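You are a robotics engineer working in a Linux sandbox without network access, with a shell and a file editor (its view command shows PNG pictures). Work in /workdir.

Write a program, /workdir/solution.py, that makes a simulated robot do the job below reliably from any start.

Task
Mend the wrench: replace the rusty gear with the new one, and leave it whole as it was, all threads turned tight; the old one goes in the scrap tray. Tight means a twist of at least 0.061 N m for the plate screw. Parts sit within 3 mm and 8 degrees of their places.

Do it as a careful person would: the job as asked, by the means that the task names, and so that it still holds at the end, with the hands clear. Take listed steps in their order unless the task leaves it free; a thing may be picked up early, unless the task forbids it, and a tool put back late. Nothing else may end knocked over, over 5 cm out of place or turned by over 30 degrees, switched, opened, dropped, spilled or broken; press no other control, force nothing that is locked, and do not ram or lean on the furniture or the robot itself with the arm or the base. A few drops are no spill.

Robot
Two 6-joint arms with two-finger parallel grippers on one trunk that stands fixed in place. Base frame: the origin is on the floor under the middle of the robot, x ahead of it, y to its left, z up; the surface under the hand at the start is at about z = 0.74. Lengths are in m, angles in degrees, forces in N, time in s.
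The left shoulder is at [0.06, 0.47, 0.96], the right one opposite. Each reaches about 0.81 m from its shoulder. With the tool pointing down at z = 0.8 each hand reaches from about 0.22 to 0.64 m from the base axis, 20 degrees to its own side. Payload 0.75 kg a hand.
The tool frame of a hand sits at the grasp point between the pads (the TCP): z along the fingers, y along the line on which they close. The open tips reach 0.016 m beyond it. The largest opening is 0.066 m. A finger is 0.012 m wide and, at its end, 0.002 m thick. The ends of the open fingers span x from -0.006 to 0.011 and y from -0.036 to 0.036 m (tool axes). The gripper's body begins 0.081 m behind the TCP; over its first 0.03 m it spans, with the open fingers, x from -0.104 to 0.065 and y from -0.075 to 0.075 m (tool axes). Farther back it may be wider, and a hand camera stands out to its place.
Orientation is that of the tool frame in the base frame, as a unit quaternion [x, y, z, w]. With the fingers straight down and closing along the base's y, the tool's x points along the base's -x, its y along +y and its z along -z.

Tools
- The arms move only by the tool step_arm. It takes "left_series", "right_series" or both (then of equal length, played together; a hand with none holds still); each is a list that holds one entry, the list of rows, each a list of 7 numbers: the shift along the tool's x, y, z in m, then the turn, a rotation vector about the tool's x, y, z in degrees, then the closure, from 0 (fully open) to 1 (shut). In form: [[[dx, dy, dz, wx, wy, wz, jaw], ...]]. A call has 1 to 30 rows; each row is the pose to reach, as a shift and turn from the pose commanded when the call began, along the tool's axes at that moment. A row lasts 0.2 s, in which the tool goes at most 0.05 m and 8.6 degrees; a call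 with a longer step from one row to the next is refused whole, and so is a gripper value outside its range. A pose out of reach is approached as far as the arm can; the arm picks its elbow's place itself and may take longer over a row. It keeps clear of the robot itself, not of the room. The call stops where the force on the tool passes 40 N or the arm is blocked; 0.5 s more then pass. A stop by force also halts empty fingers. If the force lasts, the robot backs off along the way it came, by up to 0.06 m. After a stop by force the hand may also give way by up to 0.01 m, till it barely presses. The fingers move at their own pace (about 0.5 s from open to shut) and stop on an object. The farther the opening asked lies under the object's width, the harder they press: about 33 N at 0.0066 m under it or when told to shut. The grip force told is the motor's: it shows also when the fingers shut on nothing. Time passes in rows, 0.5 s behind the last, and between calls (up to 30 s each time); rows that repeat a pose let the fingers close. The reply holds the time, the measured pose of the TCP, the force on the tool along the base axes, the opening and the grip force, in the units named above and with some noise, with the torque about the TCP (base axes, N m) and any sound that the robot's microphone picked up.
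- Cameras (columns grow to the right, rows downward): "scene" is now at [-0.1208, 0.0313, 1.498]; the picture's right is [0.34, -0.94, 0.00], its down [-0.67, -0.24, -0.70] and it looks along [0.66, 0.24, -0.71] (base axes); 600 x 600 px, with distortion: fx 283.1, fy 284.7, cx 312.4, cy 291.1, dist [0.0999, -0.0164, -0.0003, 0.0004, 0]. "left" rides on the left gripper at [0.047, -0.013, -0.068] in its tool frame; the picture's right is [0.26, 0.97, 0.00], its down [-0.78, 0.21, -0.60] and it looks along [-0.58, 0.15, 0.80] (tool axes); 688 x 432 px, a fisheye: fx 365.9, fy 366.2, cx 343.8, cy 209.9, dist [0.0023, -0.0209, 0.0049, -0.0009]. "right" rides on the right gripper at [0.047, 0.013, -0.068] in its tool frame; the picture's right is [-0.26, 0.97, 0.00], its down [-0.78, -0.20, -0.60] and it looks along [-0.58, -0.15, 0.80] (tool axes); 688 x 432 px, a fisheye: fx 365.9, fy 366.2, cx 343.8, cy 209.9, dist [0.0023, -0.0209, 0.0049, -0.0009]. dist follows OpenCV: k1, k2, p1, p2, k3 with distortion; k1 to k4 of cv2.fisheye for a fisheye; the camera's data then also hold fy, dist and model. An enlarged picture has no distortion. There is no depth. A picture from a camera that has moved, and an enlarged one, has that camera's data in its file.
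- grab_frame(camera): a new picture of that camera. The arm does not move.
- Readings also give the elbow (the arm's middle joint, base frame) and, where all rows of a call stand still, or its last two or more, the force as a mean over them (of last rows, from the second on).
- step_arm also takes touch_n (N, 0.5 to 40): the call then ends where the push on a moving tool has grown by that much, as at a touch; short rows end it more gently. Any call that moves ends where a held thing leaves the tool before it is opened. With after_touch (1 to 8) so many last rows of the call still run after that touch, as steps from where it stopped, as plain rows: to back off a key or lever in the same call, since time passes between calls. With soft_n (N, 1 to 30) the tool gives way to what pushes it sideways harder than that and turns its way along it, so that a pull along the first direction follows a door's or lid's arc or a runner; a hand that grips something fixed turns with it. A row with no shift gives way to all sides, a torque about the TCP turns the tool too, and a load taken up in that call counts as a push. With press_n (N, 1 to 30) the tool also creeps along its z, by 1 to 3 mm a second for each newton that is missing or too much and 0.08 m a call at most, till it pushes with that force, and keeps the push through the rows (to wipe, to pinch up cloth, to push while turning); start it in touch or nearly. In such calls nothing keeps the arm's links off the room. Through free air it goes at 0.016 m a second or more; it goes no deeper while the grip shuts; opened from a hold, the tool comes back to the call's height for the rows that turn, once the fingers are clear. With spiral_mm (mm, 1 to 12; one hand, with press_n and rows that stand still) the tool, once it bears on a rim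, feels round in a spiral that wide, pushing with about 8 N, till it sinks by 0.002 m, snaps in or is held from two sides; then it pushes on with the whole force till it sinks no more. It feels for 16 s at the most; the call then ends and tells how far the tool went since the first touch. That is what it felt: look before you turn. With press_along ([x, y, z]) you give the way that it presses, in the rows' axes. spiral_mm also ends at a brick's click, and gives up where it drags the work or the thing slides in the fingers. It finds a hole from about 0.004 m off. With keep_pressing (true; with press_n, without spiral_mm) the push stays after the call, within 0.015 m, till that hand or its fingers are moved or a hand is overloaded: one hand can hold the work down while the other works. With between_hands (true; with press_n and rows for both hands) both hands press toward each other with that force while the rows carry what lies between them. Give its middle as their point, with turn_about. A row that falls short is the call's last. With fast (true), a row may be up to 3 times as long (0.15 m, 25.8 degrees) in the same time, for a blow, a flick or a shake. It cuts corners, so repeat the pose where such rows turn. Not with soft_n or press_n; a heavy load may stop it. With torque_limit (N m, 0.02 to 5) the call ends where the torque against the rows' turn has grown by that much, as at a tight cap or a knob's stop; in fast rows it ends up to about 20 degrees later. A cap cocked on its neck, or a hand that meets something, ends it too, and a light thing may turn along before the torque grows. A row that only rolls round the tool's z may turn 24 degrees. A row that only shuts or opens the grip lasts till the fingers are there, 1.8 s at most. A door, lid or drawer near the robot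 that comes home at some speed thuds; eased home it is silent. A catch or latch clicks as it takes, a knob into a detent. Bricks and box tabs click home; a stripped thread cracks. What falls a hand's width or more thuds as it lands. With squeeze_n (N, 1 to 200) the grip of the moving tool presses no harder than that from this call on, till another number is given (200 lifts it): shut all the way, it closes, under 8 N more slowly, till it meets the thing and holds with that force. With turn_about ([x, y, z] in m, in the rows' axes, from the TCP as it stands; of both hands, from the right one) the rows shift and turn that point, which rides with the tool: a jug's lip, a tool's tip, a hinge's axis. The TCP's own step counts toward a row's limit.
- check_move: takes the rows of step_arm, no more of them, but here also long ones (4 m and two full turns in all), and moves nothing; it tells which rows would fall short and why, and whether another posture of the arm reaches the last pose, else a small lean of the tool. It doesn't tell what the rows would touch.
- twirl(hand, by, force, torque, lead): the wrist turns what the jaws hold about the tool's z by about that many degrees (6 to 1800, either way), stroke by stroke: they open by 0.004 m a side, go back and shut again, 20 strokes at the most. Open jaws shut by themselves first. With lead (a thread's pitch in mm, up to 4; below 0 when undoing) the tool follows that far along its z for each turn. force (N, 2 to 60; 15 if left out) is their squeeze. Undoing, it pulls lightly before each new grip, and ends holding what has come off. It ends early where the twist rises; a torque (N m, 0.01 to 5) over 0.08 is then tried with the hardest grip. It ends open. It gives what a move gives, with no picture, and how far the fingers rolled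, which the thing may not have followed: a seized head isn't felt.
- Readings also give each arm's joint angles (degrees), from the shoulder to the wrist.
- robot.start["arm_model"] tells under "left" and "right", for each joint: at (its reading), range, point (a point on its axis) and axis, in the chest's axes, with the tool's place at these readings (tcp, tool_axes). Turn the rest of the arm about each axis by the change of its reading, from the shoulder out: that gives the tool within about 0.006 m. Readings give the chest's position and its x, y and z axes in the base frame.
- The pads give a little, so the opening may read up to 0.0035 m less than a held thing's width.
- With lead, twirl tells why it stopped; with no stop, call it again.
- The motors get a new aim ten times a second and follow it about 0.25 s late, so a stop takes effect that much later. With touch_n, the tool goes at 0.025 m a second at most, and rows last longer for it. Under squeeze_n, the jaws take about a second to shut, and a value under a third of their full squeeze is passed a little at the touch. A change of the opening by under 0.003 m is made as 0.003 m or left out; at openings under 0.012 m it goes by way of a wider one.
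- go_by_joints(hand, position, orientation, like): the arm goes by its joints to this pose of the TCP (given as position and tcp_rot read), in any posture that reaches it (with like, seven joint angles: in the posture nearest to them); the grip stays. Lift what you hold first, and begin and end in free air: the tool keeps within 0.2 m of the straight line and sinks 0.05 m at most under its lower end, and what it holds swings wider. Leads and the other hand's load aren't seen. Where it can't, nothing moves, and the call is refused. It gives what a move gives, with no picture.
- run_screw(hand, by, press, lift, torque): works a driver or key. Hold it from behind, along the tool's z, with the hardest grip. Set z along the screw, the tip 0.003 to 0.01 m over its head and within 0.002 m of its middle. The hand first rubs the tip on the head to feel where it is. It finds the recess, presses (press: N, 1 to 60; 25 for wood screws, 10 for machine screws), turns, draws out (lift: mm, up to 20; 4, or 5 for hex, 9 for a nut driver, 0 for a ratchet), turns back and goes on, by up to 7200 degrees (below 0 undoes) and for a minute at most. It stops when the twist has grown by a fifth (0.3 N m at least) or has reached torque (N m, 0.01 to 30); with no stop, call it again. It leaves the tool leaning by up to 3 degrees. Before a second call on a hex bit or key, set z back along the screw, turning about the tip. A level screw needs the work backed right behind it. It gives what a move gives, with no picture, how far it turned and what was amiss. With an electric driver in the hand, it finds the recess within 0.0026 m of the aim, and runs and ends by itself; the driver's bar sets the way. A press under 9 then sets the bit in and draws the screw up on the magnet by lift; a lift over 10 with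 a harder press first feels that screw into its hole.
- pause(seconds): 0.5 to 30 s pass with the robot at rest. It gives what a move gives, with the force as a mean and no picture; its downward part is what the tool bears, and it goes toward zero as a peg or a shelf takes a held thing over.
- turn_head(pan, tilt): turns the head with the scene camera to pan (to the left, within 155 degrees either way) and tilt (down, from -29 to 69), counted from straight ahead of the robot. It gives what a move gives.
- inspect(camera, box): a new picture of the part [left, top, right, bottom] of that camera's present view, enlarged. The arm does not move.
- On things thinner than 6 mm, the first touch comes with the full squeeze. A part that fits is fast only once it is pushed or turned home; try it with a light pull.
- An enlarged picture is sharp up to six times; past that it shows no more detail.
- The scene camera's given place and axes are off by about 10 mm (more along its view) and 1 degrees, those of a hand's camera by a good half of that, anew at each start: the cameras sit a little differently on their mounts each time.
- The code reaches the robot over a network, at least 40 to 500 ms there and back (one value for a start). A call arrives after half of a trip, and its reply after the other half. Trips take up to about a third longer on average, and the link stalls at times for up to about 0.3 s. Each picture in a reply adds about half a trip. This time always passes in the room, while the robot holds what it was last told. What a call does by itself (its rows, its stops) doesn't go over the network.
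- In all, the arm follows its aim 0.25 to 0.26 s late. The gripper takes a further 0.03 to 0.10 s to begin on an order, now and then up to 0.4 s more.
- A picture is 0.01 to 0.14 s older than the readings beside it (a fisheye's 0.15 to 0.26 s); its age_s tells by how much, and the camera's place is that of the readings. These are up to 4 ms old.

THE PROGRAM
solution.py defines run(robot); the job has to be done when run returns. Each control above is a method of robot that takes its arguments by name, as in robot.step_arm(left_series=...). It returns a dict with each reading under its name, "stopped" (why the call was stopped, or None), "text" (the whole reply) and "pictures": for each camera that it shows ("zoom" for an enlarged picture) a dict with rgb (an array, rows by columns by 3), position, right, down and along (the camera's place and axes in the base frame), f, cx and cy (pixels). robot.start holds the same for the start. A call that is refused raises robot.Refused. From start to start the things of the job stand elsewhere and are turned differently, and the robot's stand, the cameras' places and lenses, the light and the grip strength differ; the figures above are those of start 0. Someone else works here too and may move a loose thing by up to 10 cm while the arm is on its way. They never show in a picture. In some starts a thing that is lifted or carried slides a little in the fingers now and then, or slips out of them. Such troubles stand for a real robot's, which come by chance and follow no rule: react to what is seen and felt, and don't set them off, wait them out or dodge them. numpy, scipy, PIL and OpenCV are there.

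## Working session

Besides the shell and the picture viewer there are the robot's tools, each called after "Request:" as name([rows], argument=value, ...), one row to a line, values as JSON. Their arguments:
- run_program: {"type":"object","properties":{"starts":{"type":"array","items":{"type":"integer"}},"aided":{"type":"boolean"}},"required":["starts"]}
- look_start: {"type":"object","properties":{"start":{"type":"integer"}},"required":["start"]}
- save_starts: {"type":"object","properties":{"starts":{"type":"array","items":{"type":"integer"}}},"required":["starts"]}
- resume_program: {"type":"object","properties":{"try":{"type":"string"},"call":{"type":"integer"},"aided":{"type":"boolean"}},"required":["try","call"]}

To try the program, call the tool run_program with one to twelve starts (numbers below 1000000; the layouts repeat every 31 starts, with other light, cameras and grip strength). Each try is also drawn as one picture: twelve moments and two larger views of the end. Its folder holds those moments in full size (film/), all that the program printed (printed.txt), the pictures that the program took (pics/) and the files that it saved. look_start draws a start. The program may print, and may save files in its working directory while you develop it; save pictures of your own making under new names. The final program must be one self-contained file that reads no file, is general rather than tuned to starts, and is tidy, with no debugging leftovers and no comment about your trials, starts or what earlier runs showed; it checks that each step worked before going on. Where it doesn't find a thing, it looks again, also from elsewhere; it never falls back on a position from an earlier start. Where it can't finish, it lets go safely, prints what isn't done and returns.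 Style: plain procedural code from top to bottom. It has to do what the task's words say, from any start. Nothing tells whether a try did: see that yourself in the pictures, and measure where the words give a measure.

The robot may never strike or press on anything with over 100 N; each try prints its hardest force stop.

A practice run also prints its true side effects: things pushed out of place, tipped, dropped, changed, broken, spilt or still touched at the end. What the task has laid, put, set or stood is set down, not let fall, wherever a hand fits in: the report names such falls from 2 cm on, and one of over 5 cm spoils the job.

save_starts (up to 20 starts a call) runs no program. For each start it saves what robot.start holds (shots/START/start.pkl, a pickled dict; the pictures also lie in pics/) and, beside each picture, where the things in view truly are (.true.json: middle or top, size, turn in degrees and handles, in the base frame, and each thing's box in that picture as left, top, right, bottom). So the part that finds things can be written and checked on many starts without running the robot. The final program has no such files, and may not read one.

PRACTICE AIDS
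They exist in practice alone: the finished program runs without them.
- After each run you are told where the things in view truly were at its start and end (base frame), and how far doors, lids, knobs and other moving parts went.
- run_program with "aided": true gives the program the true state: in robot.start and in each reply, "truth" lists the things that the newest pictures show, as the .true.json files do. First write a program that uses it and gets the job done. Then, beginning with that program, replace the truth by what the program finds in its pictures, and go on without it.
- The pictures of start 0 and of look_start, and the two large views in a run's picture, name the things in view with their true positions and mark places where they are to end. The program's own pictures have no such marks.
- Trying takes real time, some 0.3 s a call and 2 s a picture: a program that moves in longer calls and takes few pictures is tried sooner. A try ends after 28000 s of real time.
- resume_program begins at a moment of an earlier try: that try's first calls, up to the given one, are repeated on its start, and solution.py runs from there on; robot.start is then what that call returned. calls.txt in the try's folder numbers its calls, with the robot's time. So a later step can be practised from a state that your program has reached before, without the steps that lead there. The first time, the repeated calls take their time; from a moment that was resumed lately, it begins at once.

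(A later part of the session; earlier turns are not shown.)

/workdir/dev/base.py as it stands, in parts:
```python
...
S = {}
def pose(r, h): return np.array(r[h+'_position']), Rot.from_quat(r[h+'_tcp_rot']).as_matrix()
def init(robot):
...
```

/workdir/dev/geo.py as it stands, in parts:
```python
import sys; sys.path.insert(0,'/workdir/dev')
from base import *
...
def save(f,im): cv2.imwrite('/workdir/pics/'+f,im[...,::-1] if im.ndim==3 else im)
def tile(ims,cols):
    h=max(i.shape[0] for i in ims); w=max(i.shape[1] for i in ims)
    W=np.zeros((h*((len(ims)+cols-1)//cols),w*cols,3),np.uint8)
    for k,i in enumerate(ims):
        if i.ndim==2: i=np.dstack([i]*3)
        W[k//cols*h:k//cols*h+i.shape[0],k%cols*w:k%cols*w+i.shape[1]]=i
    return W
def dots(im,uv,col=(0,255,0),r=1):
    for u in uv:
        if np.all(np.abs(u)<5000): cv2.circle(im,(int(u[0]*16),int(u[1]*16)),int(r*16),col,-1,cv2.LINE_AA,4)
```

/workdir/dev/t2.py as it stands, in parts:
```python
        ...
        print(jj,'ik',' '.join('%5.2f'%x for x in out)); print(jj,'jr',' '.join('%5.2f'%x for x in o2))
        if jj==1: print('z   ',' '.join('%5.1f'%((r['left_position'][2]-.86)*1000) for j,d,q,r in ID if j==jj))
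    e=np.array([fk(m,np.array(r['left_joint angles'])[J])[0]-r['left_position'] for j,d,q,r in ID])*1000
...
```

View /workdir/pics/m.png

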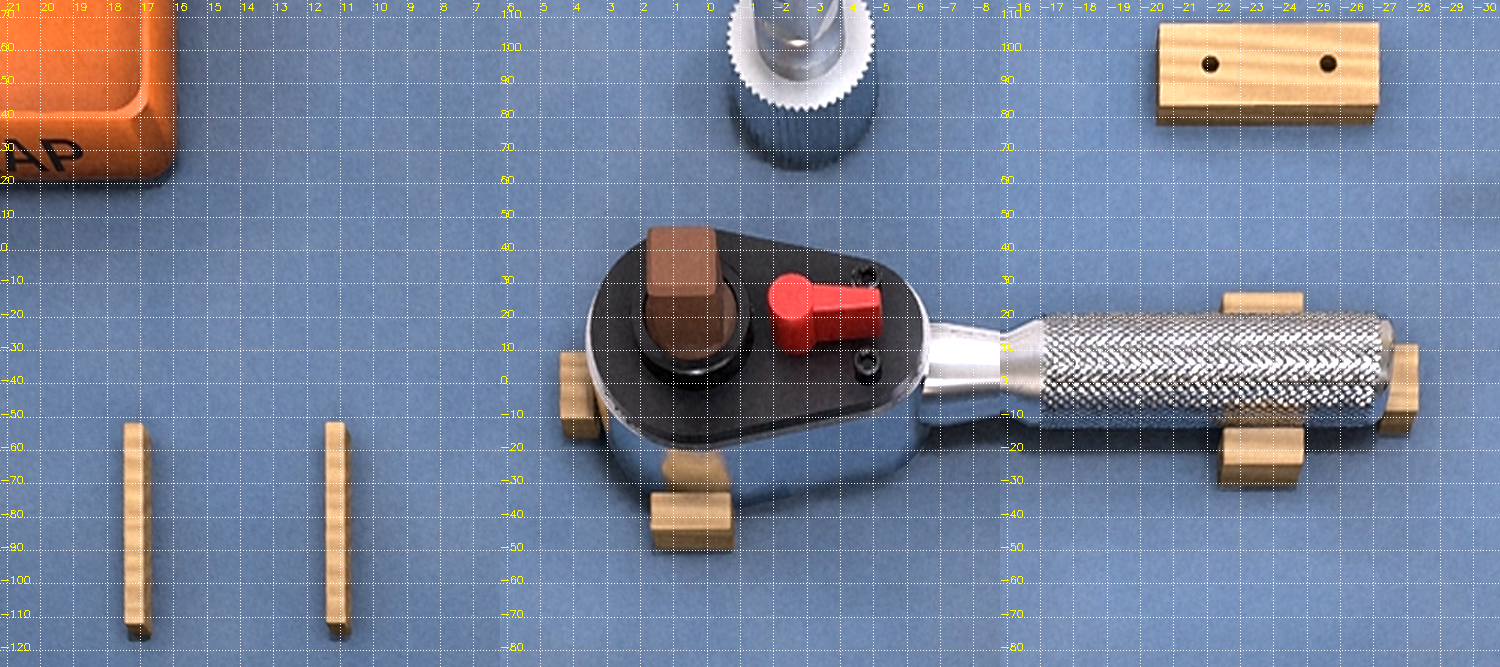

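View /workdir/pics/m2.png

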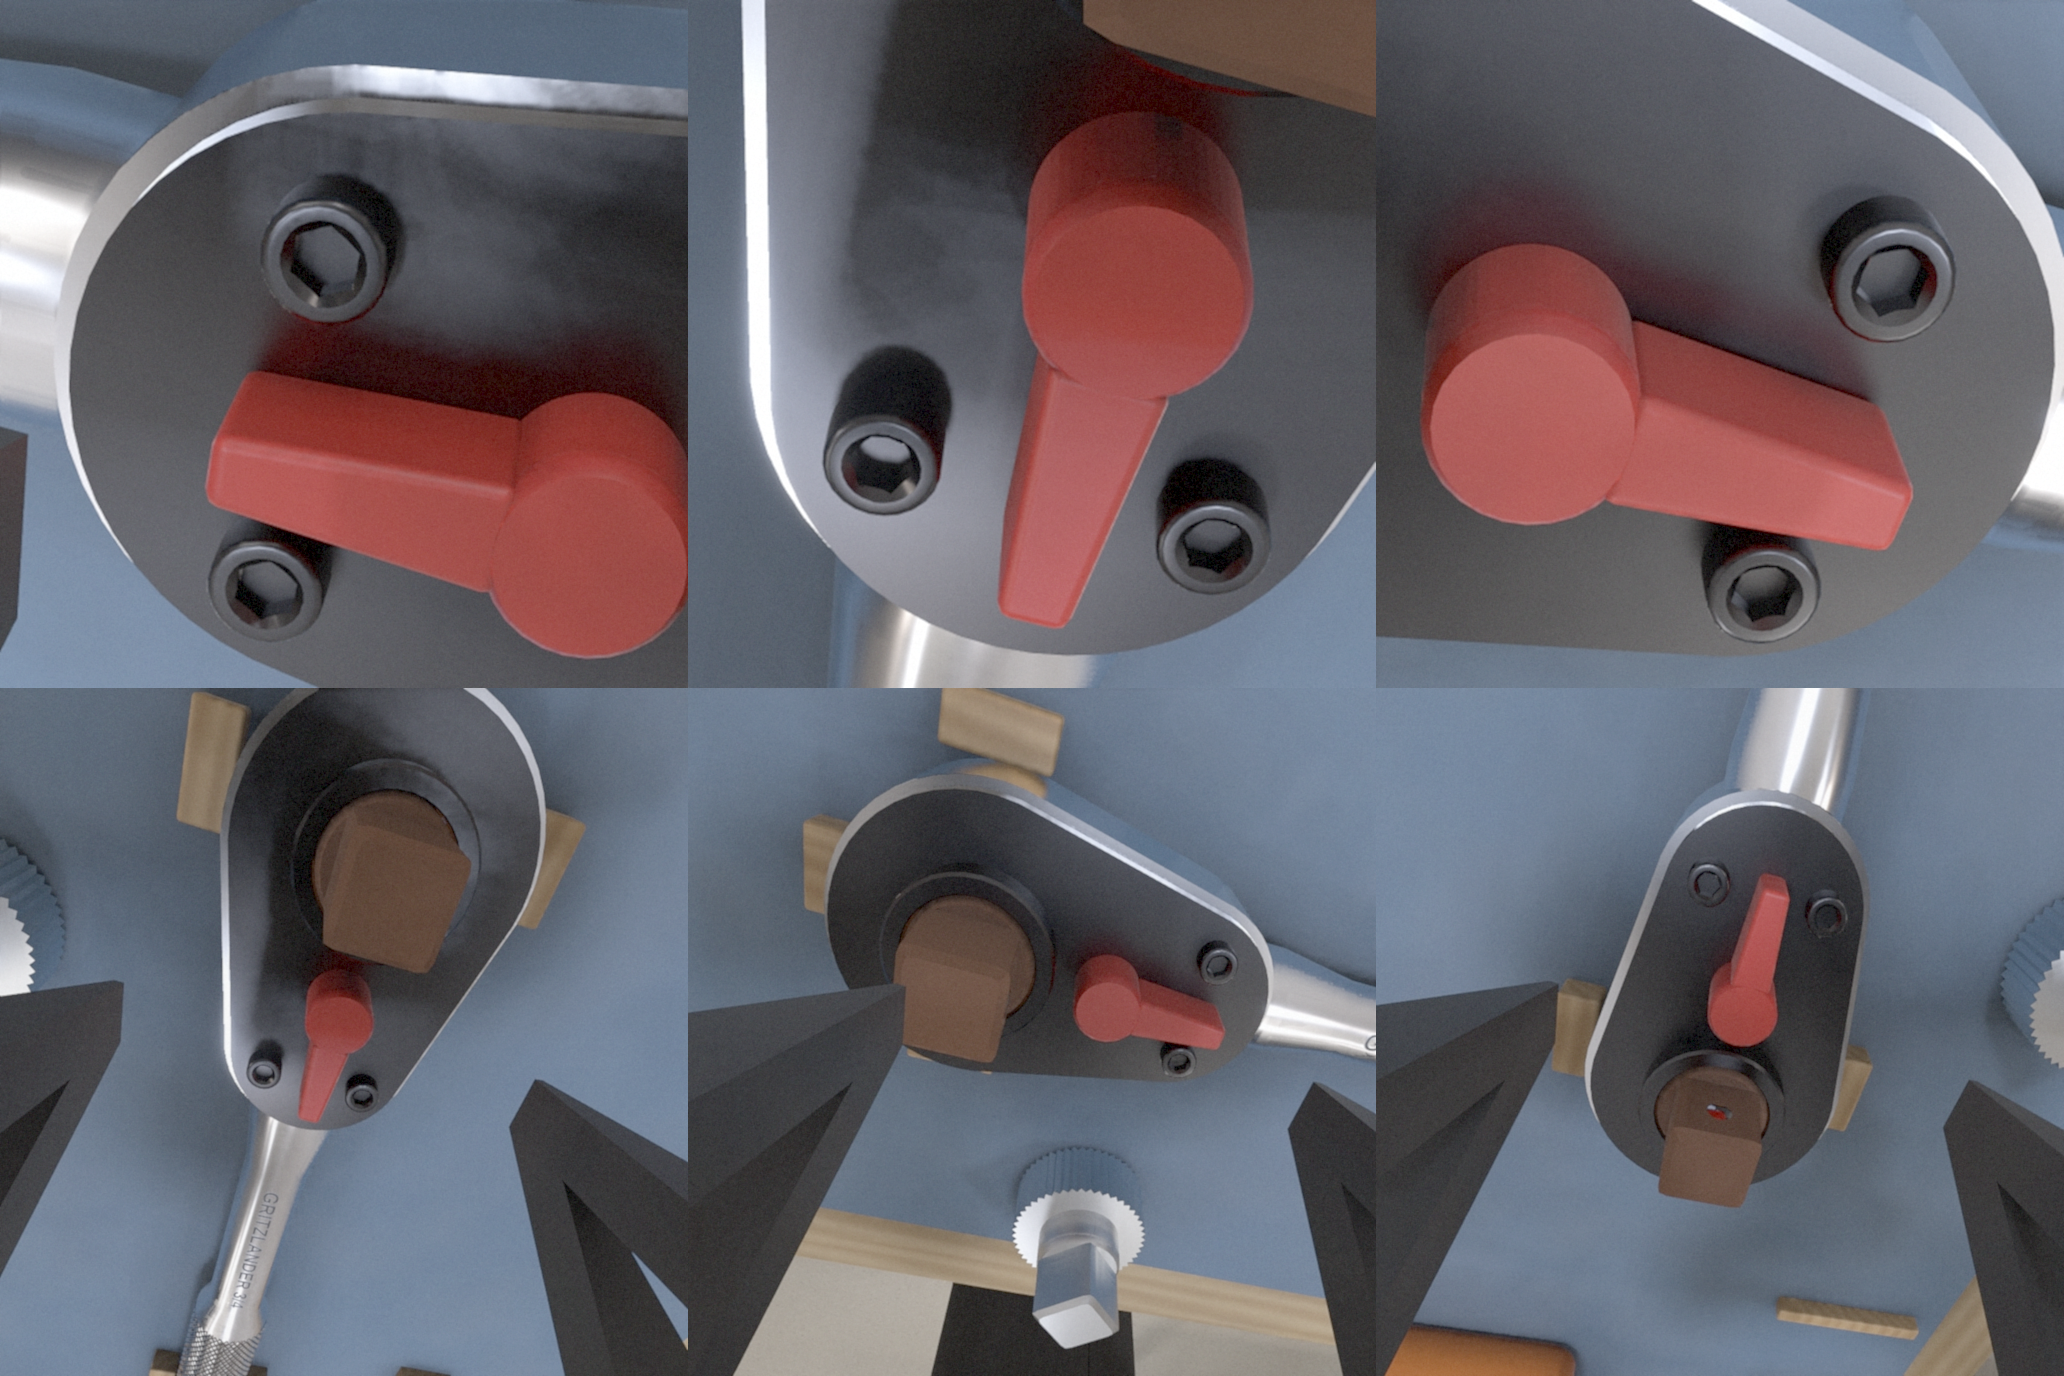

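```bash
cd /workdir; mkdir -p src; cat > src/a_math.py <<'EOF'
import cv2
import numpy as np
from scipy.ndimage import gaussian_filter1d, maximum_filter1d
from scipy.spatial import ConvexHull
from scipy.spatial.transform import Rotation

MM = 0.001
DEG = np.pi / 180
UP = np.array([0.0, 0.0, 1.0])


# ---------------------------------------------------------------- poses

def turn(vector):
    return Rotation.from_rotvec(vector).as_matrix()


def turn_vector(matrix):
    return Rotation.from_matrix(matrix[:3, :3]).as_rotvec()


def frame(place=(0, 0, 0), axes=None):
    pose = np.eye(4)
    pose[:3, 3] = place
    if axes is not None:
        pose[:3, :3] = axes
    return pose


def yawed(degrees):
    return frame(axes=turn(UP * degrees * DEG))


def inverse(pose):
    return frame(-pose[:3, :3].T @ pose[:3, 3], pose[:3, :3].T)


def carry(pose, points):
    return np.asarray(points, float) @ pose[:3, :3].T + pose[:3, 3]


def nudged(pose, step):
    """The pose shifted, and turned about its own origin, along its parent's axes."""
    return frame(pose[:3, 3] + step[:3], turn(step[3:]) @ pose[:3, :3])


def gap(goal, pose):
    """The step that nudges pose onto goal."""
    return np.r_[goal[:3, 3] - pose[:3, 3], turn_vector(goal[:3, :3] @ pose[:3, :3].T)]


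def unit(vectors):
    return vectors / (np.linalg.norm(vectors, axis=-1, keepdims=True) + 1e-12)


def squared_up(axes):
    u, _, v = np.linalg.svd(axes)
    return u @ v


def spread(shift_mm, turn_deg):
    """A pose covariance from standard deviations, one number or three for each half."""
    return np.diag(np.r_[np.ones(3) * shift_mm * MM, np.ones(3) * turn_deg * DEG] ** 2)


# ---------------------------------------------------------------- cameras

def told_camera(picture):
    axes = np.array([picture["right"], picture["down"], picture["along"]]).T
    return frame(picture["position"], squared_up(axes))


def project(picture, points):
    """Pixels of points given in the camera's own axes."""
    x, y, z = np.moveaxis(np.asarray(points, float), -1, 0)
    k = picture.get("dist")
    if picture.get("model") == "fisheye":
        r = np.hypot(x, y) + 1e-12
        angle = np.arctan2(r, z)
        scale = angle * np.polyval([k[3], k[2], k[1], k[0], 1], np.minimum(angle, 1.3) ** 2) / r
        x, y = x * scale, y * scale
    else:
        x, y = x / np.maximum(z, 1e-4), y / np.maximum(z, 1e-4)
        if k is not None:
            r2 = np.minimum(x * x + y * y, 3.0)
            scale = np.polyval([k[4], k[1], k[0], 1], r2)
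            x, y = (x * scale + 2 * k[2] * x * y + k[3] * (r2 + 2 * x * x),
                    y * scale + 2 * k[3] * x * y + k[2] * (r2 + 2 * y * y))
    return np.stack([picture["f"] * x + picture["cx"] - 0.5,
                     picture.get("fy", picture["f"]) * y + picture["cy"] - 0.5], -1)

EOF
cat > src/b_shape.py <<'EOF'

# ---------------------------------------------------------------- shapes
# A shape is a list of pieces. A piece has edge samples (point, tangent, the normals of the two
# faces that meet there, fillet, look as an outline, look as a crease) and may hide what is behind it.

NONE, WOOD, MAT, RED, DARK, LIGHT, ANY, RUST, STEEL = range(9)


def disc(radius, centre=(0, 0), count=48):
    angle = (np.arange(count) + 0.5) * 2 * np.pi / count
    return np.array(centre) + radius * np.stack([np.cos(angle), np.sin(angle)], 1)


def oblong(x0, x1, y0, y1):
    return np.array([[x0, y0], [x1, y0], [x1, y1], [x0, y1]])


def pear(big, small, length):
    """The outline round a circle at the origin and a smaller one that lies length along -y."""
    lean = np.arcsin((big - small) / length)
    upper = np.linspace(-lean, np.pi + lean, 40)
    lower = np.linspace(np.pi + lean, 2 * np.pi - lean, 30)
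    return np.vstack([big * np.stack([np.cos(upper), np.sin(upper)], 1),
                      small * np.stack([np.cos(lower), np.sin(lower)], 1) - [0, length]])


def edge(a, b, first, second, outline, crease=NONE, fillet=0.0, pitch=1.5 * MM):
    a, b = np.asarray(a, float), np.asarray(b, float)
    count = int(np.linalg.norm(b - a) / pitch + 0.437) or 1
    points = a + (np.arange(count)[:, None] + 0.5) / count * (b - a)
    rest = np.r_[unit(b - a), first, second, fillet, outline, crease]
    return np.hstack([points, np.tile(rest, (count, 1))])


def piece(edges=(), corners=None):
    return {"edges": np.vstack([np.zeros((0, 15)), *edges]),
            "corners": corners,
            "planes": None if corners is None else np.unique(ConvexHull(corners).equations.round(7), axis=0)}


def prism(outline, z0, z1, top=NONE, side=NONE, foot=NONE, crease=NONE, fillet=0.0, pitch=1.5 * MM):
    """An upright convex prism; top, side, foot and crease tell how those edges look."""
    along = unit(np.roll(outline, -1, 0) - outline)
    normal = np.stack([along[:, 1], -along[:, 0], 0 * along[:, 0]], 1)
    before = np.roll(normal, 1, 0)
    core = outline - fillet * ((normal + before) / (1 + np.sum(normal * before, 1))[:, None])[:, :2]
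    low, high = z0 + fillet, z1 - fillet
    edges = []
    for a, b, n, m in zip(core, np.roll(core, -1, 0), normal, before):
        edges.append(edge([*a, high], [*b, high], UP, n, top, crease, fillet, pitch))
        edges.append(edge([*a, low], [*b, low], -UP, n, foot, NONE, fillet, pitch))
        edges.append(edge([*a, low], [*a, high], m, n, side, NONE, fillet, pitch))
    edges = [e for e in edges if e[0, 13] or e[0, 14]]
    return piece(edges, np.array([[*p, z] for p in outline for z in (z0, z1)]))


def line_on_top(outline, z, look, pitch=1.5 * MM, closed=True):
    """A level line, such as a hole's rim; look tells how its inside differs from its outside."""
    edges = []
    for a, b in list(zip(outline, np.roll(outline, -1, 0)))[:None if closed else -1]:
        out = unit(np.array([b[1] - a[1], a[0] - b[0], 0]))
        edges.append(edge([*a, z], [*b, z], UP, unit(UP + 0.01 * out), NONE, look, 0.0, pitch))
    return piece(edges)


def facing_edges(shape, pose, eye):
    """The edge samples of a shape that face the eye: points, tangents, outward directions, looks."""
    table = np.vstack([p["edges"] for p in shape])
    points, tangent, first, second = (table[:, i:i + 3] for i in (0, 3, 6, 9))
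    sight = unit(carry(inverse(pose), eye) - points)
    a, b = np.sum(sight * first, 1), np.sum(sight * second, 1)
    outline = (a > 0) != (b > 0)
    look = np.where(outline, table[:, 13], np.where(a > 0, table[:, 14], NONE)).astype(int)
    out = unit(np.cross(tangent, sight))
    out *= np.sign(np.sum(out * np.where(outline[:, None], first + second, second - first), 1))[:, None]
    points = points + table[:, 12:13] * np.where(outline[:, None], out, unit(first + second))
    return carry(pose, points), tangent @ pose[:3, :3].T, out @ pose[:3, :3].T, look


def hidden(points, eye, shape, pose):
    """Which points lie behind the shape, seen from the eye."""
    back = inverse(pose)
    points, eye = carry(back, points), carry(back, eye)
    ray = eye - points
    sight = unit(ray)
    result = np.zeros(len(points), bool)
    for part in shape:
        if part["planes"] is None:
            continue
        middle = part["corners"].mean(0)
        reach = np.linalg.norm(part["corners"] - middle, axis=1).max()
        near = np.flatnonzero(np.linalg.norm(np.cross(middle - points, sight), axis=1) < reach)
        height = points[near] @ part["planes"][:, :3].T + part["planes"][:, 3]
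        rate = ray[near] @ part["planes"][:, :3].T + 1e-15
        crossing = -height / rate
        enter = np.where(rate < 0, crossing, 0).max(1, initial=0)
        leave = np.where(rate > 0, crossing, 1).min(1, initial=1)
        result[near] |= enter < leave
    return result

EOF
cat > src/c_fit.py <<'EOF'

# ---------------------------------------------------------------- fitting shapes to pictures

def edge_strength(strip, look):
    """How much each place along the strips (inside to outside) looks like the wanted edge, 0 to 1."""
    slope = gaussian_filter1d(strip, 1.0, axis=1, order=1, mode="nearest")
    padded = np.pad(strip, ((0, 0), (3, 3), (0, 0)), mode="edge")
    inner, outer = padded[:, :-6] + 4, padded[:, 6:] + 4
    level = np.maximum(inner.mean(2), outer.mean(2)) + 12
    red, green, blue = np.moveaxis(slope, 2, 0)
    light = slope.mean(2)
    warm_in, warm_out = (np.log(c[..., 0] / c[..., 2]) for c in (inner, outer))
    red_in, red_out = (np.log(c[..., 0] / c[..., 1]) for c in (inner, outer))
    size = np.linalg.norm(slope, axis=2) / np.sqrt(3)
    choices = {WOOD: (0.6 * (blue - red), (warm_in > 0.05) & (warm_out < 0.05)),
               MAT: (0.6 * (red - blue), (warm_in < -0.1) & (warm_out > warm_in + 0.2)),
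               RED: (0.6 * (green - red), (red_in > 0.55) & (inner[..., 0] > 35)),
               RUST: (0.7 * (blue - red), (warm_in > 0.25) & (warm_out < warm_in - 0.2)),
               STEEL: (-light, (warm_in > warm_out + 0.08) & (warm_out < -0.05)),
               DARK: (light, True), LIGHT: (-light, True), ANY: (size, True)}
    response = np.zeros(size.shape)
    strength = np.zeros(size.shape)
    for kind, (value, fits) in choices.items():
        rows = look == kind
        response[rows] = value[rows]
        contrast = np.maximum(value * fits / level, 0)[rows]
        strength[rows] = contrast ** 2 / (contrast ** 2 + 0.06 ** 2)
    return response, strength


def edge_candidates(image, pixels, normals, look, reach):
    """For each sample, the offsets (px) and strengths of the likeliest edges along its normal."""
    steps = np.arange(-reach - 2, reach + 3)
    across = normals[:, ::-1] * [1, -1]
    strip = 0
    for aside in (-2, -1, 0, 1, 2):
        at = (pixels + aside * across)[:, None] + steps[:, None] * normals[:, None]
        strip = strip + cv2.remap(image, at.astype(np.float32), None, cv2.INTER_LINEAR,
                                  borderMode=cv2.BORDER_REPLICATE) / 5
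    response, strength = edge_strength(strip, look)
    strength[(response < maximum_filter1d(response, 3, axis=1)) | (strength < 0.08)] = 0
    strength[:, :2] = strength[:, -2:] = 0
    best = np.clip(np.argsort(-strength, 1)[:, :4], 1, len(steps) - 2)
    left, mid, right = (np.take_along_axis(response, best + i, 1) for i in (-1, 0, 1))
    fine = np.clip(0.5 * (right - left) / np.maximum(2 * mid - left - right, 1e-6), -0.5, 0.5)
    return steps[best] + fine, np.take_along_axis(strength, best, 1)


def samples_in_view(picture, camera, shape, pose, blockers):
    """The edge samples that the picture should show, with their pixels, normals and pixel gradients."""
    eye = camera[:3, 3]
    points, tangent, out, look = facing_edges(shape, pose, eye)
    back = inverse(camera)
    pixels = project(picture, carry(back, points))
    size = np.array(picture["rgb"].shape[1::-1])
    index = np.flatnonzero((look != NONE) & np.all((pixels > 4) & (pixels < size - 5), 1)
                           & (carry(back, points)[:, 2] > 0.01))
    margin = np.linalg.norm(points[index] - eye, axis=1)[:, None] * 3 / picture["f"] * out[index]
    lifted = points[index] + 1.5 * MM * unit(eye - points[index])
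    covered = np.zeros(len(index), bool)
    for other, other_pose in blockers:
        covered |= hidden(lifted + margin, eye, other, other_pose)
        if other is not shape:
            covered |= hidden(lifted - margin, eye, other, other_pose)
    index = index[~covered]
    points, pixels = points[index], pixels[index]
    slopes = np.stack([project(picture, carry(back, points + 1e-5 * axis)) - pixels for axis in np.eye(3)], 2) / 1e-5
    normals = unit(np.einsum("nij,nj->ni", slopes, tangent[index]))[:, ::-1] * [1, -1]
    normals *= np.sign(np.einsum("ni,nij,nj->n", normals, slopes, out[index]))[:, None]
    cell = np.c_[pixels // 4, np.round(normals)].astype(int)
    keep = np.sort(np.unique(cell, axis=0, return_index=True)[1])
    return {"index": index[keep], "points": points[keep], "pixels": pixels[keep], "normals": normals[keep],
            "look": look[index][keep], "gradient": np.einsum("ni,nij->nj", normals, slopes)[keep]}


def settle(rows, offsets, strengths, step, widths):
    """Soft matching of samples to edges, from wide to narrow; step is in units of the prior."""
    for width in widths:
        miss = offsets - (rows @ step)[:, None]
        weight = strengths * np.exp(-0.5 * (miss / width) ** 2)
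        weight /= weight.sum(1, keepdims=True) + 0.25
        noise = max(2.0, width) ** 2
        normal = rows.T @ (rows * weight.sum(1)[:, None]) / noise + np.eye(len(step))
        step = np.linalg.solve(normal, rows.T @ (weight * offsets).sum(1) / noise)
    miss = offsets - (rows @ step)[:, None]
    match = (strengths * np.exp(-0.5 * (miss / widths[-1]) ** 2)).max(1)
    return step, normal, match


def best_step(rows, offsets, strengths, step, doubt):
    """The step that puts most samples on edges, tried from several draws of the prior."""
    widths = np.geomspace(max(doubt / 2, 1.5), 1.0, 9)
    starts = [step]
    if doubt > 3:
        draws = np.random.default_rng(0).normal(size=(1500, len(step)))
        some = slice(None, None, len(rows) // 250 + 1)
        miss = offsets[some] - (draws @ rows[some].T)[:, :, None]
        score = (strengths[some] / (1 + (miss / (doubt / 4)) ** 2)).max(2).sum(1)
        starts += list(draws[np.argsort(-score)[:8]])
    results = [settle(rows, offsets, strengths, s, widths if i == 0 else widths[2:]) for i, s in enumerate(starts)]
    return max(results, key=lambda r: r[2].sum() - r[0] @ r[0])


def root_of(covariance):
    values, vectors = np.linalg.eigh(covariance)
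    keep = values > 1e-12
    return vectors[:, keep] * np.sqrt(values[keep])


def fit(pictures, camera, camera_doubt, things):
    """Fit one camera pose, and the poses of the things, to pictures taken from that pose.

    A thing has a shape, a pose and a doubt (covariance); one that rides has them in the camera's axes.
    Returns the camera's pose and doubt, and for each thing its pose, doubt, and samples shown and matched.
    """
    images = [p["rgb"].astype(np.float32) for p in pictures]
    roots = {"camera": root_of(camera_doubt), **{n: root_of(t["doubt"]) for n, t in things.items()}}
    ends = np.cumsum([r.shape[1] for r in roots.values()])
    slots = {n: slice(e - r.shape[1], e) for (n, r), e in zip(roots.items(), ends)}
    step, normal = np.zeros(ends[-1]), np.eye(ends[-1])
    owners, match = np.array([]), np.array([])
    doubt = None
    for _ in range(6):
        eye = nudged(camera, roots["camera"] @ step[slots["camera"]])
        poses = {n: nudged(t["pose"], roots[n] @ step[slots[n]]) for n, t in things.items()}
        poses = {n: eye @ p if things[n].get("rides") else p for n, p in poses.items()}
        blockers = [(t["shape"], poses[n]) for n, t in things.items()]
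        batches = []
        for picture, image in zip(pictures, images):
            for name, thing in things.items():
                seen = samples_in_view(picture, eye, thing["shape"], poses[name], blockers)
                if not len(seen["points"]):
                    continue
                g = seen["gradient"]
                rows = np.zeros((len(g), len(step)))
                axes = eye[:3, :3] if thing.get("rides") else np.eye(3)
                lever = np.cross(seen["points"] - poses[name][:3, 3], g)
                rows[:, slots[name]] = np.hstack([g @ axes, lever @ axes]) @ roots[name]
                if not thing.get("rides"):
                    rows[:, slots["camera"]] = -np.hstack([g, np.cross(seen["points"] - eye[:3, 3], g)]) @ roots["camera"]
                batches.append((name, image, seen, rows))
        if not batches:
            break
        rows = np.vstack([b[3] for b in batches])
        owners = np.concatenate([[b[0]] * len(b[3]) for b in batches])
        first = doubt is None
        if first:
            doubt = max(np.median(np.linalg.norm(b[3], axis=1)) for b in batches)
        found = []
        for _, image, seen, block in batches:
            reach = 2.5 * (np.median(np.linalg.norm(block, axis=1)) if first else doubt)
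            found.append(edge_candidates(image, seen["pixels"], seen["normals"], seen["look"], int(np.clip(reach, 5, 90))))
        offsets = np.vstack([f[0] for f in found]) + (rows @ step)[:, None]
        before = step
        step, normal, match = best_step(rows, offsets, np.vstack([f[1] for f in found]), step, doubt)
        moved = np.abs(rows @ (step - before)).max()
        if moved < 1 and doubt <= 3:
            break
        doubt = min(doubt / 2, max(moved / 3, 2))
    covariance = np.linalg.inv(normal)
    result = {}
    for name, root in roots.items():
        own = match[owners == name] if len(owners) else match
        result[name] = {"pose": nudged(camera if name == "camera" else things[name]["pose"], root @ step[slots[name]]),
                        "doubt": root @ covariance[slots[name], slots[name]] @ root.T,
                        "surprise": float(np.linalg.norm(step[slots[name]])),
                        "shown": len(own), "matched": int(np.sum(own > 0.2))}
    return result

EOF
cat > dev/model0.py <<'EOF'
import sys,pickle,json,time
for f in ('a_math','b_shape','c_fit'): exec(open(f'/workdir/src/{f}.py').read())
np.set_printoptions(precision=3, suppress=True, linewidth=200)
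sys.path.insert(0,'/workdir/dev')
from geo import save,tile,dots,loadpic
PAR=dict(bx0=-125,bx1=195,by0=-432,by1=288, sb0=33,sb1=43,sbw=12,sbh=10,eb0=33,eb1=43,ebw=10, hb0=15,hb1=25,hby=-238,he=-271,
 r1=107,r2=167,rw=3,rx0=-112,rx1=-52,rh=6,hx0=83,hx1=107,hy0=-272,hy1=-206,hh=9,fil=0.8,
 pR=30,pr=22,pl=44,bR=32,br=24,bl=44,ly=-29,lr=7,lw0=4,lw1=2.6,ll=25,lh=45,lh2=44.5,dw=9.5,dh=61,bossr=17,bossh=40,cr=12.7,ch=42)
def build(P):
    p={k:v*MM for k,v in P.items()}; g=type('o',(),p)
    W=lambda o,h,pitch=1.5*MM:prism(o,0,h,WOOD,WOOD,WOOD,fillet=g.fil,pitch=pitch)
    board=[line_on_top(oblong(g.bx0,g.bx1,g.by0,g.by1),0,MAT,pitch=8*MM),
      W(oblong(g.sb0,g.sb1,-g.sbw,g.sbw),g.sbh),W(oblong(-g.sb1,-g.sb0,-g.sbw,g.sbw),g.sbh),W(oblong(-g.ebw,g.ebw,g.eb0,g.eb1),g.sbh),
      W(oblong(g.hb0,g.hb1,g.hby-g.sbw,g.hby+g.sbw),g.sbh),W(oblong(-g.hb1,-g.hb0,g.hby-g.sbw,g.hby+g.sbw),g.sbh),W(oblong(-g.ebw,g.ebw,g.he-.01,g.he),g.sbh),
      W(oblong(g.rx0,g.rx1,g.r1-g.rw,g.r1+g.rw),g.rh),W(oblong(g.rx0,g.rx1,g.r2-g.rw,g.r2+g.rw),g.rh),W(oblong(g.hx0,g.hx1,g.hy0,g.hy1),g.hh)]
    body=[prism(pear(g.bR,g.br,g.bl),0,.028,top=ANY,crease=ANY),prism(oblong(-.014,.014,-.27,-.066),0,.028)]
    plate=[prism(pear(g.pR,g.pr,g.pl),.028,.032,top=ANY),prism(disc(g.bossr),.032,g.bossh)]
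    lever=[prism(disc(g.lr,(0,g.ly)),.0325,g.lh,RED,RED,fillet=.5*MM,pitch=MM),prism(np.array([[-g.lw1,g.ly-g.ll],[g.lw1,g.ly-g.ll],[g.lw0,g.ly-.005],[-g.lw0,g.ly-.005]]),.0325,g.lh2,RED,RED,fillet=.5*MM,pitch=MM)]
    gear=[prism(oblong(-g.dw,g.dw,-g.dw,g.dw),g.ch,g.dh,RUST,RUST,fillet=1.5*MM),prism(disc(g.cr),.028,g.ch,RUST,fillet=MM)]
    return dict(board=board,body=body,plate=plate,lever=lever,gear=gear)
def fingers(w):
    out=[]
    for s in (-1,1):
        c=[[x,s*(w/2+y),z] for x,y,z in [(-.011,-.005,.021),(.011,-.005,.021),(-.011,.007,.021),(.011,.007,.021),(-.03,-.005,-.06),(.025,-.005,-.06),(-.03,.045,-.06),(.025,.045,-.06),(.02,.025,-.02)]]
        out.append(piece([],np.array(c)))
    return out
def overlay(pic,cam,things,res=None):
    im=(255*(pic['rgb']/255.)**.7).astype(np.uint8)
    poses={n:(res[n]['pose'] if res else t['pose']) for n,t in things.items()}
    poses={n:cam@p if things[n].get('rides') else p for n,p in poses.items()}
    bl=[(t['shape'],poses[n]) for n,t in things.items()]
    for n,t in things.items():
        s=samples_in_view(pic,cam,t['shape'],poses[n],bl)
        if len(s['points']):
            o,st=edge_candidates(pic['rgb'].astype(np.float32),s['pixels'],s['normals'],s['look'],5)
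            ok=(st*np.exp(-.5*o**2)).max(1)>.2
            dots(im,s['pixels'][ok],(0,255,0),.8); dots(im,s['pixels'][~ok],(255,0,255),.8)
    return im
def read_pose(r,h='left'): return frame(r[h+'_position'],Rotation.from_quat(r[h+'_tcp_rot']).as_matrix())
EOF
cat > dev/t4.py <<'EOF'
from model0 import *
sh=build(PAR); V=[]
for s,X in ((0,.415),(1,.365),(3,.415)):
    L=pickle.load(open(f'/workdir/runs/005_start{s}/log.pkl','rb'))
    groups=[]
    for l in L:
        if l['box'] is None: groups.append([])
        groups[-1].append(l)
    ims=[]
    for g in groups:
        pic=g[0]['pic']; cam=told_camera(pic); W=frame([X,.088,.752])
        things={n:dict(shape=v,pose=W,doubt=spread(0,0)) for n,v in sh.items()}
        if g[0]['cam']=='left': things['fingers']=dict(shape=fingers(.066),pose=inverse(cam)@read_pose(g[0]['read']),doubt=spread(0,0),rides=True)
        t=time.time()
        r=fit([pic],cam,spread(7,2.5) if g[0]['cam']=='left' else spread(10,1),things)
        r=fit([l['pic'] for l in g],r['camera']['pose'],spread(1,.5),things)
        d=gap(r['camera']['pose'],cam)
        print(s,d[:3]*1000,d[3:]/DEG,[(v['matched'],v['shown']) for n,v in r.items() if n in sh],round(time.time()-t,1))
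        V.append(dict(s=s,W=W,g=g,cam=r['camera']['pose']))
        ims.append(overlay(pic,r['camera']['pose'],things))
    if s==0: save('m.png',tile(ims[1:13],3))
pickle.dump(V,open('/workdir/dev/V.pkl','wb'))
EOF
cd dev; python3 t4.py
```

```text
0 [-21.3481  -4.8591  13.4559] [-1.2461 -0.2857  0.5071] [(986, 1293), (64, 97), (45, 98), (26, 62), (17, 74)] 0.6
0 [  2.1101  -5.1076 -13.9091] [ 2.6485 -1.6797 -2.3957] [(130, 275), (88, 88), (24, 24), (27, 31), (16, 24)] 0.6
0 [-0.0423 -3.4705 -9.7689] [ 2.3566 -1.4418 -2.6972] [(160, 260), (60, 60), (48, 48), (0, 0), (28, 29)] 0.4
0 [ -3.5772  -5.1584 -10.0011] [ 2.8017 -1.9016 -2.0892] [(254, 382), (138, 138), (164, 169), (62, 76), (45, 74)] 0.4
0 [  1.032   -5.5178 -12.165 ] [ 1.6414  0.6083 -3.2208] [(266, 491), (44, 46), (8, 8), (10, 17), (6, 15)] 0.5
0 [ -0.6903  -7.0774 -15.8929] [ 2.0748 -1.7872 -3.3714] [(291, 360), (0, 0), (0, 0), (0, 0), (0, 0)] 0.4
0 [-0.5145  0.     -0.5352] [ 2.5104  0.4201 -2.4152] [(36, 103), (0, 0), (0, 0), (0, 0), (0, 0)] 0.2
0 [  0.6473  -4.3754 -14.4862] [ 1.7663 -2.089  -3.1916] [(76, 197), (111, 144), (122, 157), (150, 188), (35, 53)] 0.6
0 [ -2.0203  -7.1788 -13.507 ] [ 2.4673 -2.2233 -2.3335] [(127, 168), (99, 131), (155, 202), (118, 185), (48, 115)] 0.5
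0 [ -4.2627  -5.532  -10.8308] [ 2.511  -2.0499 -2.266 ] [(83, 178), (81, 124), (221, 292), (128, 198), (71, 98)] 0.6
0 [-4.1097 -1.3831 -9.2968] [ 1.8175 -1.6245 -1.6519] [(56, 133), (112, 116), (209, 264), (78, 201), (83, 106)] 0.7
0 [ -1.6272   1.1842 -10.5057] [ 2.0682 -1.3829 -1.7074] [(81, 146), (123, 154), (107, 120), (154, 183), (15, 48)] 0.5
0 [ -0.6664   0.8222 -10.6185] [ 2.4114 -1.4114 -1.4998] [(169, 228), (118, 134), (163, 163), (67, 85), (62, 82)] 0.4
0 [-4.2506 -5.1803 -8.5208] [ 2.7049 -1.8716 -1.8576] [(169, 224), (68, 85), (150, 165), (88, 110), (8, 13)] 0.4
0 [ -2.5518  -6.6996 -13.0296] [ 2.1715 -2.2363 -2.0455] [(120, 137), (56, 77), (126, 152), (94, 120), (61, 85)] 0.4
0 [  0.9413  -5.7249 -15.0815] [ 2.188  -2.2903 -2.0622] [(111, 292), (114, 134), (156, 161), (90, 107), (72, 76)] 0.5
0 [  1.6514  -2.5133 -14.1869] [ 1.5097 -2.439  -2.5062] [(69, 213), (97, 151), (130, 141), (137, 193), (41, 52)] 0.6
0 [  3.6908   0.2612 -10.8417] [ 1.1255 -1.8782 -1.6242] [(80, 234), (122, 183), (218, 239), (131, 203), (75, 98)] 0.6
0 [  5.5514   3.1357 -10.3897] [ 0.8267 -1.6825 -0.8916] [(116, 352), (124, 149), (145, 147), (85, 104), (63, 80)] 0.6
1 [-10.4886  -6.5373  -9.2782] [ 0.1991 -1.4058 -0.4908] [(1035, 1311), (68, 97), (50, 101), (21, 60), (24, 74)] 0.6
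1 [0.7219 0.7767 3.1872] [ 0.934  -1.6903 -0.2761] [(133, 267), (101, 101), (43, 43), (27, 31), (31, 37)] 0.5
1 [2.0816 1.8997 5.6564] [ 0.1516 -1.2701 -0.5572] [(187, 293), (75, 75), (37, 37), (0, 0), (16, 18)] 0.5
1 [ 0.7486 -1.86    5.4195] [ 0.3276 -1.0637 -0.16  ] [(288, 417), (124, 124), (155, 163), (69, 86), (42, 74)] 0.4
1 [ 5.5975 -2.0209  2.038 ] [-0.9295  1.5635 -0.3294] [(383, 542), (64, 70), (10, 13), (15, 19), (16, 26)] 0.5
1 [-2.6594 -0.8003  1.0803] [ 0.2367 -2.0072 -0.6511] [(321, 371), (0, 0), (0, 0), (0, 0), (0, 0)] 0.4
1 [2.2135 0.6621 3.1013] [ 0.9377 -1.6163 -0.2245] [(37, 50), (0, 0), (0, 0), (0, 0), (0, 0)] 0.3
1 [0.3397 1.0632 3.4682] [ 0.3587 -1.9045 -0.6354] [(97, 232), (105, 150), (169, 209), (158, 197), (59, 73)] 0.8
1 [ 0.9057 -1.0399  3.9062] [ 0.1756 -1.583  -0.4035] [(124, 157), (74, 104), (176, 228), (144, 195), (52, 115)] 0.5
1 [ 0.7088 -2.6468  5.0027] [ 0.1405 -0.9729 -0.2414] [(159, 266), (78, 112), (236, 280), (148, 189), (60, 81)] 0.5
1 [ 0.1094 -2.0867  5.0207] [-0.0393 -0.1567 -0.0107] [(84, 176), (88, 119), (218, 299), (144, 198), (51, 82)] 0.5
1 [-0.0694 -1.5867  4.7803] [0.5386 0.3612 0.0794] [(109, 168), (127, 161), (174, 207), (153, 178), (16, 63)] 0.5
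1 [ 0.715  -2.0415  5.1203] [0.8253 0.2891 0.054 ] [(165, 235), (121, 137), (157, 157), (68, 82), (65, 81)] 0.4
1 [ 1.4111 -2.3526  7.7716] [ 0.3703 -0.6893 -0.1758] [(257, 308), (66, 82), (134, 150), (90, 103), (10, 16)] 0.4
1 [ 0.6687 -0.6998  4.3119] [-0.0001 -1.6285 -0.352 ] [(125, 164), (55, 64), (154, 164), (88, 110), (62, 71)] 0.4
1 [-0.3687 -0.0324  2.3274] [ 0.4138 -2.3646  0.6911] [(185, 307), (109, 132), (174, 174), (70, 100), (40, 66)] 0.4
1 [-1.1738  1.1382  4.3038] [ 0.8809 -1.7378 -0.3565] [(65, 220), (112, 167), (153, 170), (164, 210), (77, 87)] 0.7
1 [-0.6298  1.8577  7.114 ] [ 0.1852 -0.9428  0.3803] [(134, 331), (132, 202), (235, 272), (137, 220), (64, 92)] 0.5
1 [1.7513 3.9636 7.5598] [ 0.0847 -0.5715  0.8953] [(225, 401), (125, 150), (147, 153), (81, 97), (55, 78)] 0.5
3 [-15.5507  -7.7377  -3.6537] [-0.9283  0.2548  0.3718] [(991, 1272), (79, 108), (49, 93), (25, 65), (35, 85)] 0.7
3 [-5.6728 -8.6065 -4.0697] [-0.1983  0.1359  2.0443] [(255, 404), (88, 92), (14, 22), (28, 33), (10, 19)] 0.4
3 [-2.0741  1.2837  1.7415] [-0.7167  1.1892  0.4457] [(173, 296), (66, 66), (56, 56), (0, 0), (34, 35)] 0.4
3 [-3.9475  1.2308 -0.9924] [-0.1879  0.2787  0.6702] [(277, 407), (130, 130), (148, 164), (66, 81), (46, 78)] 0.4
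3 [ 0.7926 -0.431  -3.9355] [-1.0608  2.4522  1.4953] [(351, 525), (64, 69), (9, 13), (10, 18), (8, 24)] 0.4
3 [-3.6132 -6.6814 -2.9561] [-0.6674  0.5748  1.2774] [(335, 362), (0, 0), (0, 0), (0, 0), (0, 0)] 0.4
3 [-1.6151 -4.5263  2.1127] [-1.0265  1.1987  0.7817] [(83, 106), (3, 15), (0, 0), (0, 0), (0, 0)] 0.2
3 [-1.8247 -0.0593 -0.3774] [-1.5597  0.7876  0.4796] [(91, 247), (108, 164), (130, 142), (141, 182), (9, 41)] 0.6
3 [-2.9072 -1.3175 -1.0005] [-0.2228  0.8178  0.7633] [(131, 207), (138, 174), (168, 218), (116, 181), (39, 111)] 0.5
3 [-3.2512  0.9322 -1.3533] [-0.1396  0.4897  0.8186] [(105, 222), (111, 145), (229, 312), (122, 197), (70, 98)] 0.5
3 [-1.4994  3.7775 -2.3446] [-0.7977  0.5398  1.1075] [(83, 156), (97, 117), (216, 299), (125, 199), (68, 92)] 0.6
3 [ 1.8144  5.1596 -2.834 ] [-1.4372  0.6662  1.1831] [(96, 177), (129, 166), (143, 189), (143, 188), (25, 57)] 0.4
3 [ 2.217   4.738  -2.1244] [-1.3056  0.5909  0.6339] [(177, 265), (116, 136), (149, 150), (65, 80), (60, 79)] 0.3
3 [-2.9926  1.946   0.8718] [0.0632 0.79   0.5434] [(221, 292), (69, 92), (145, 168), (91, 108), (23, 46)] 0.4
3 [-2.8956  0.0294 -0.6618] [-0.4973  1.0379  0.3591] [(125, 189), (89, 106), (163, 187), (87, 99), (66, 78)] 0.4
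3 [-1.7251 -2.0991 -0.9343] [-1.0296  0.9526  1.5941] [(176, 309), (103, 131), (166, 166), (55, 95), (53, 72)] 0.4
3 [ 2.3655 -2.0143  0.3609] [-1.182   1.4807  0.8721] [(38, 181), (96, 159), (126, 141), (143, 193), (77, 88)] 0.5
3 [4.4449 2.574  2.561 ] [-2.9899  1.0961  1.5496] [(126, 276), (115, 207), (226, 257), (122, 197), (64, 92)] 0.5
3 [5.3187 5.2279 2.7821] [-3.1654  1.4471  1.442 ] [(222, 401), (128, 148), (155, 162), (81, 97), (54, 73)] 0.4
```

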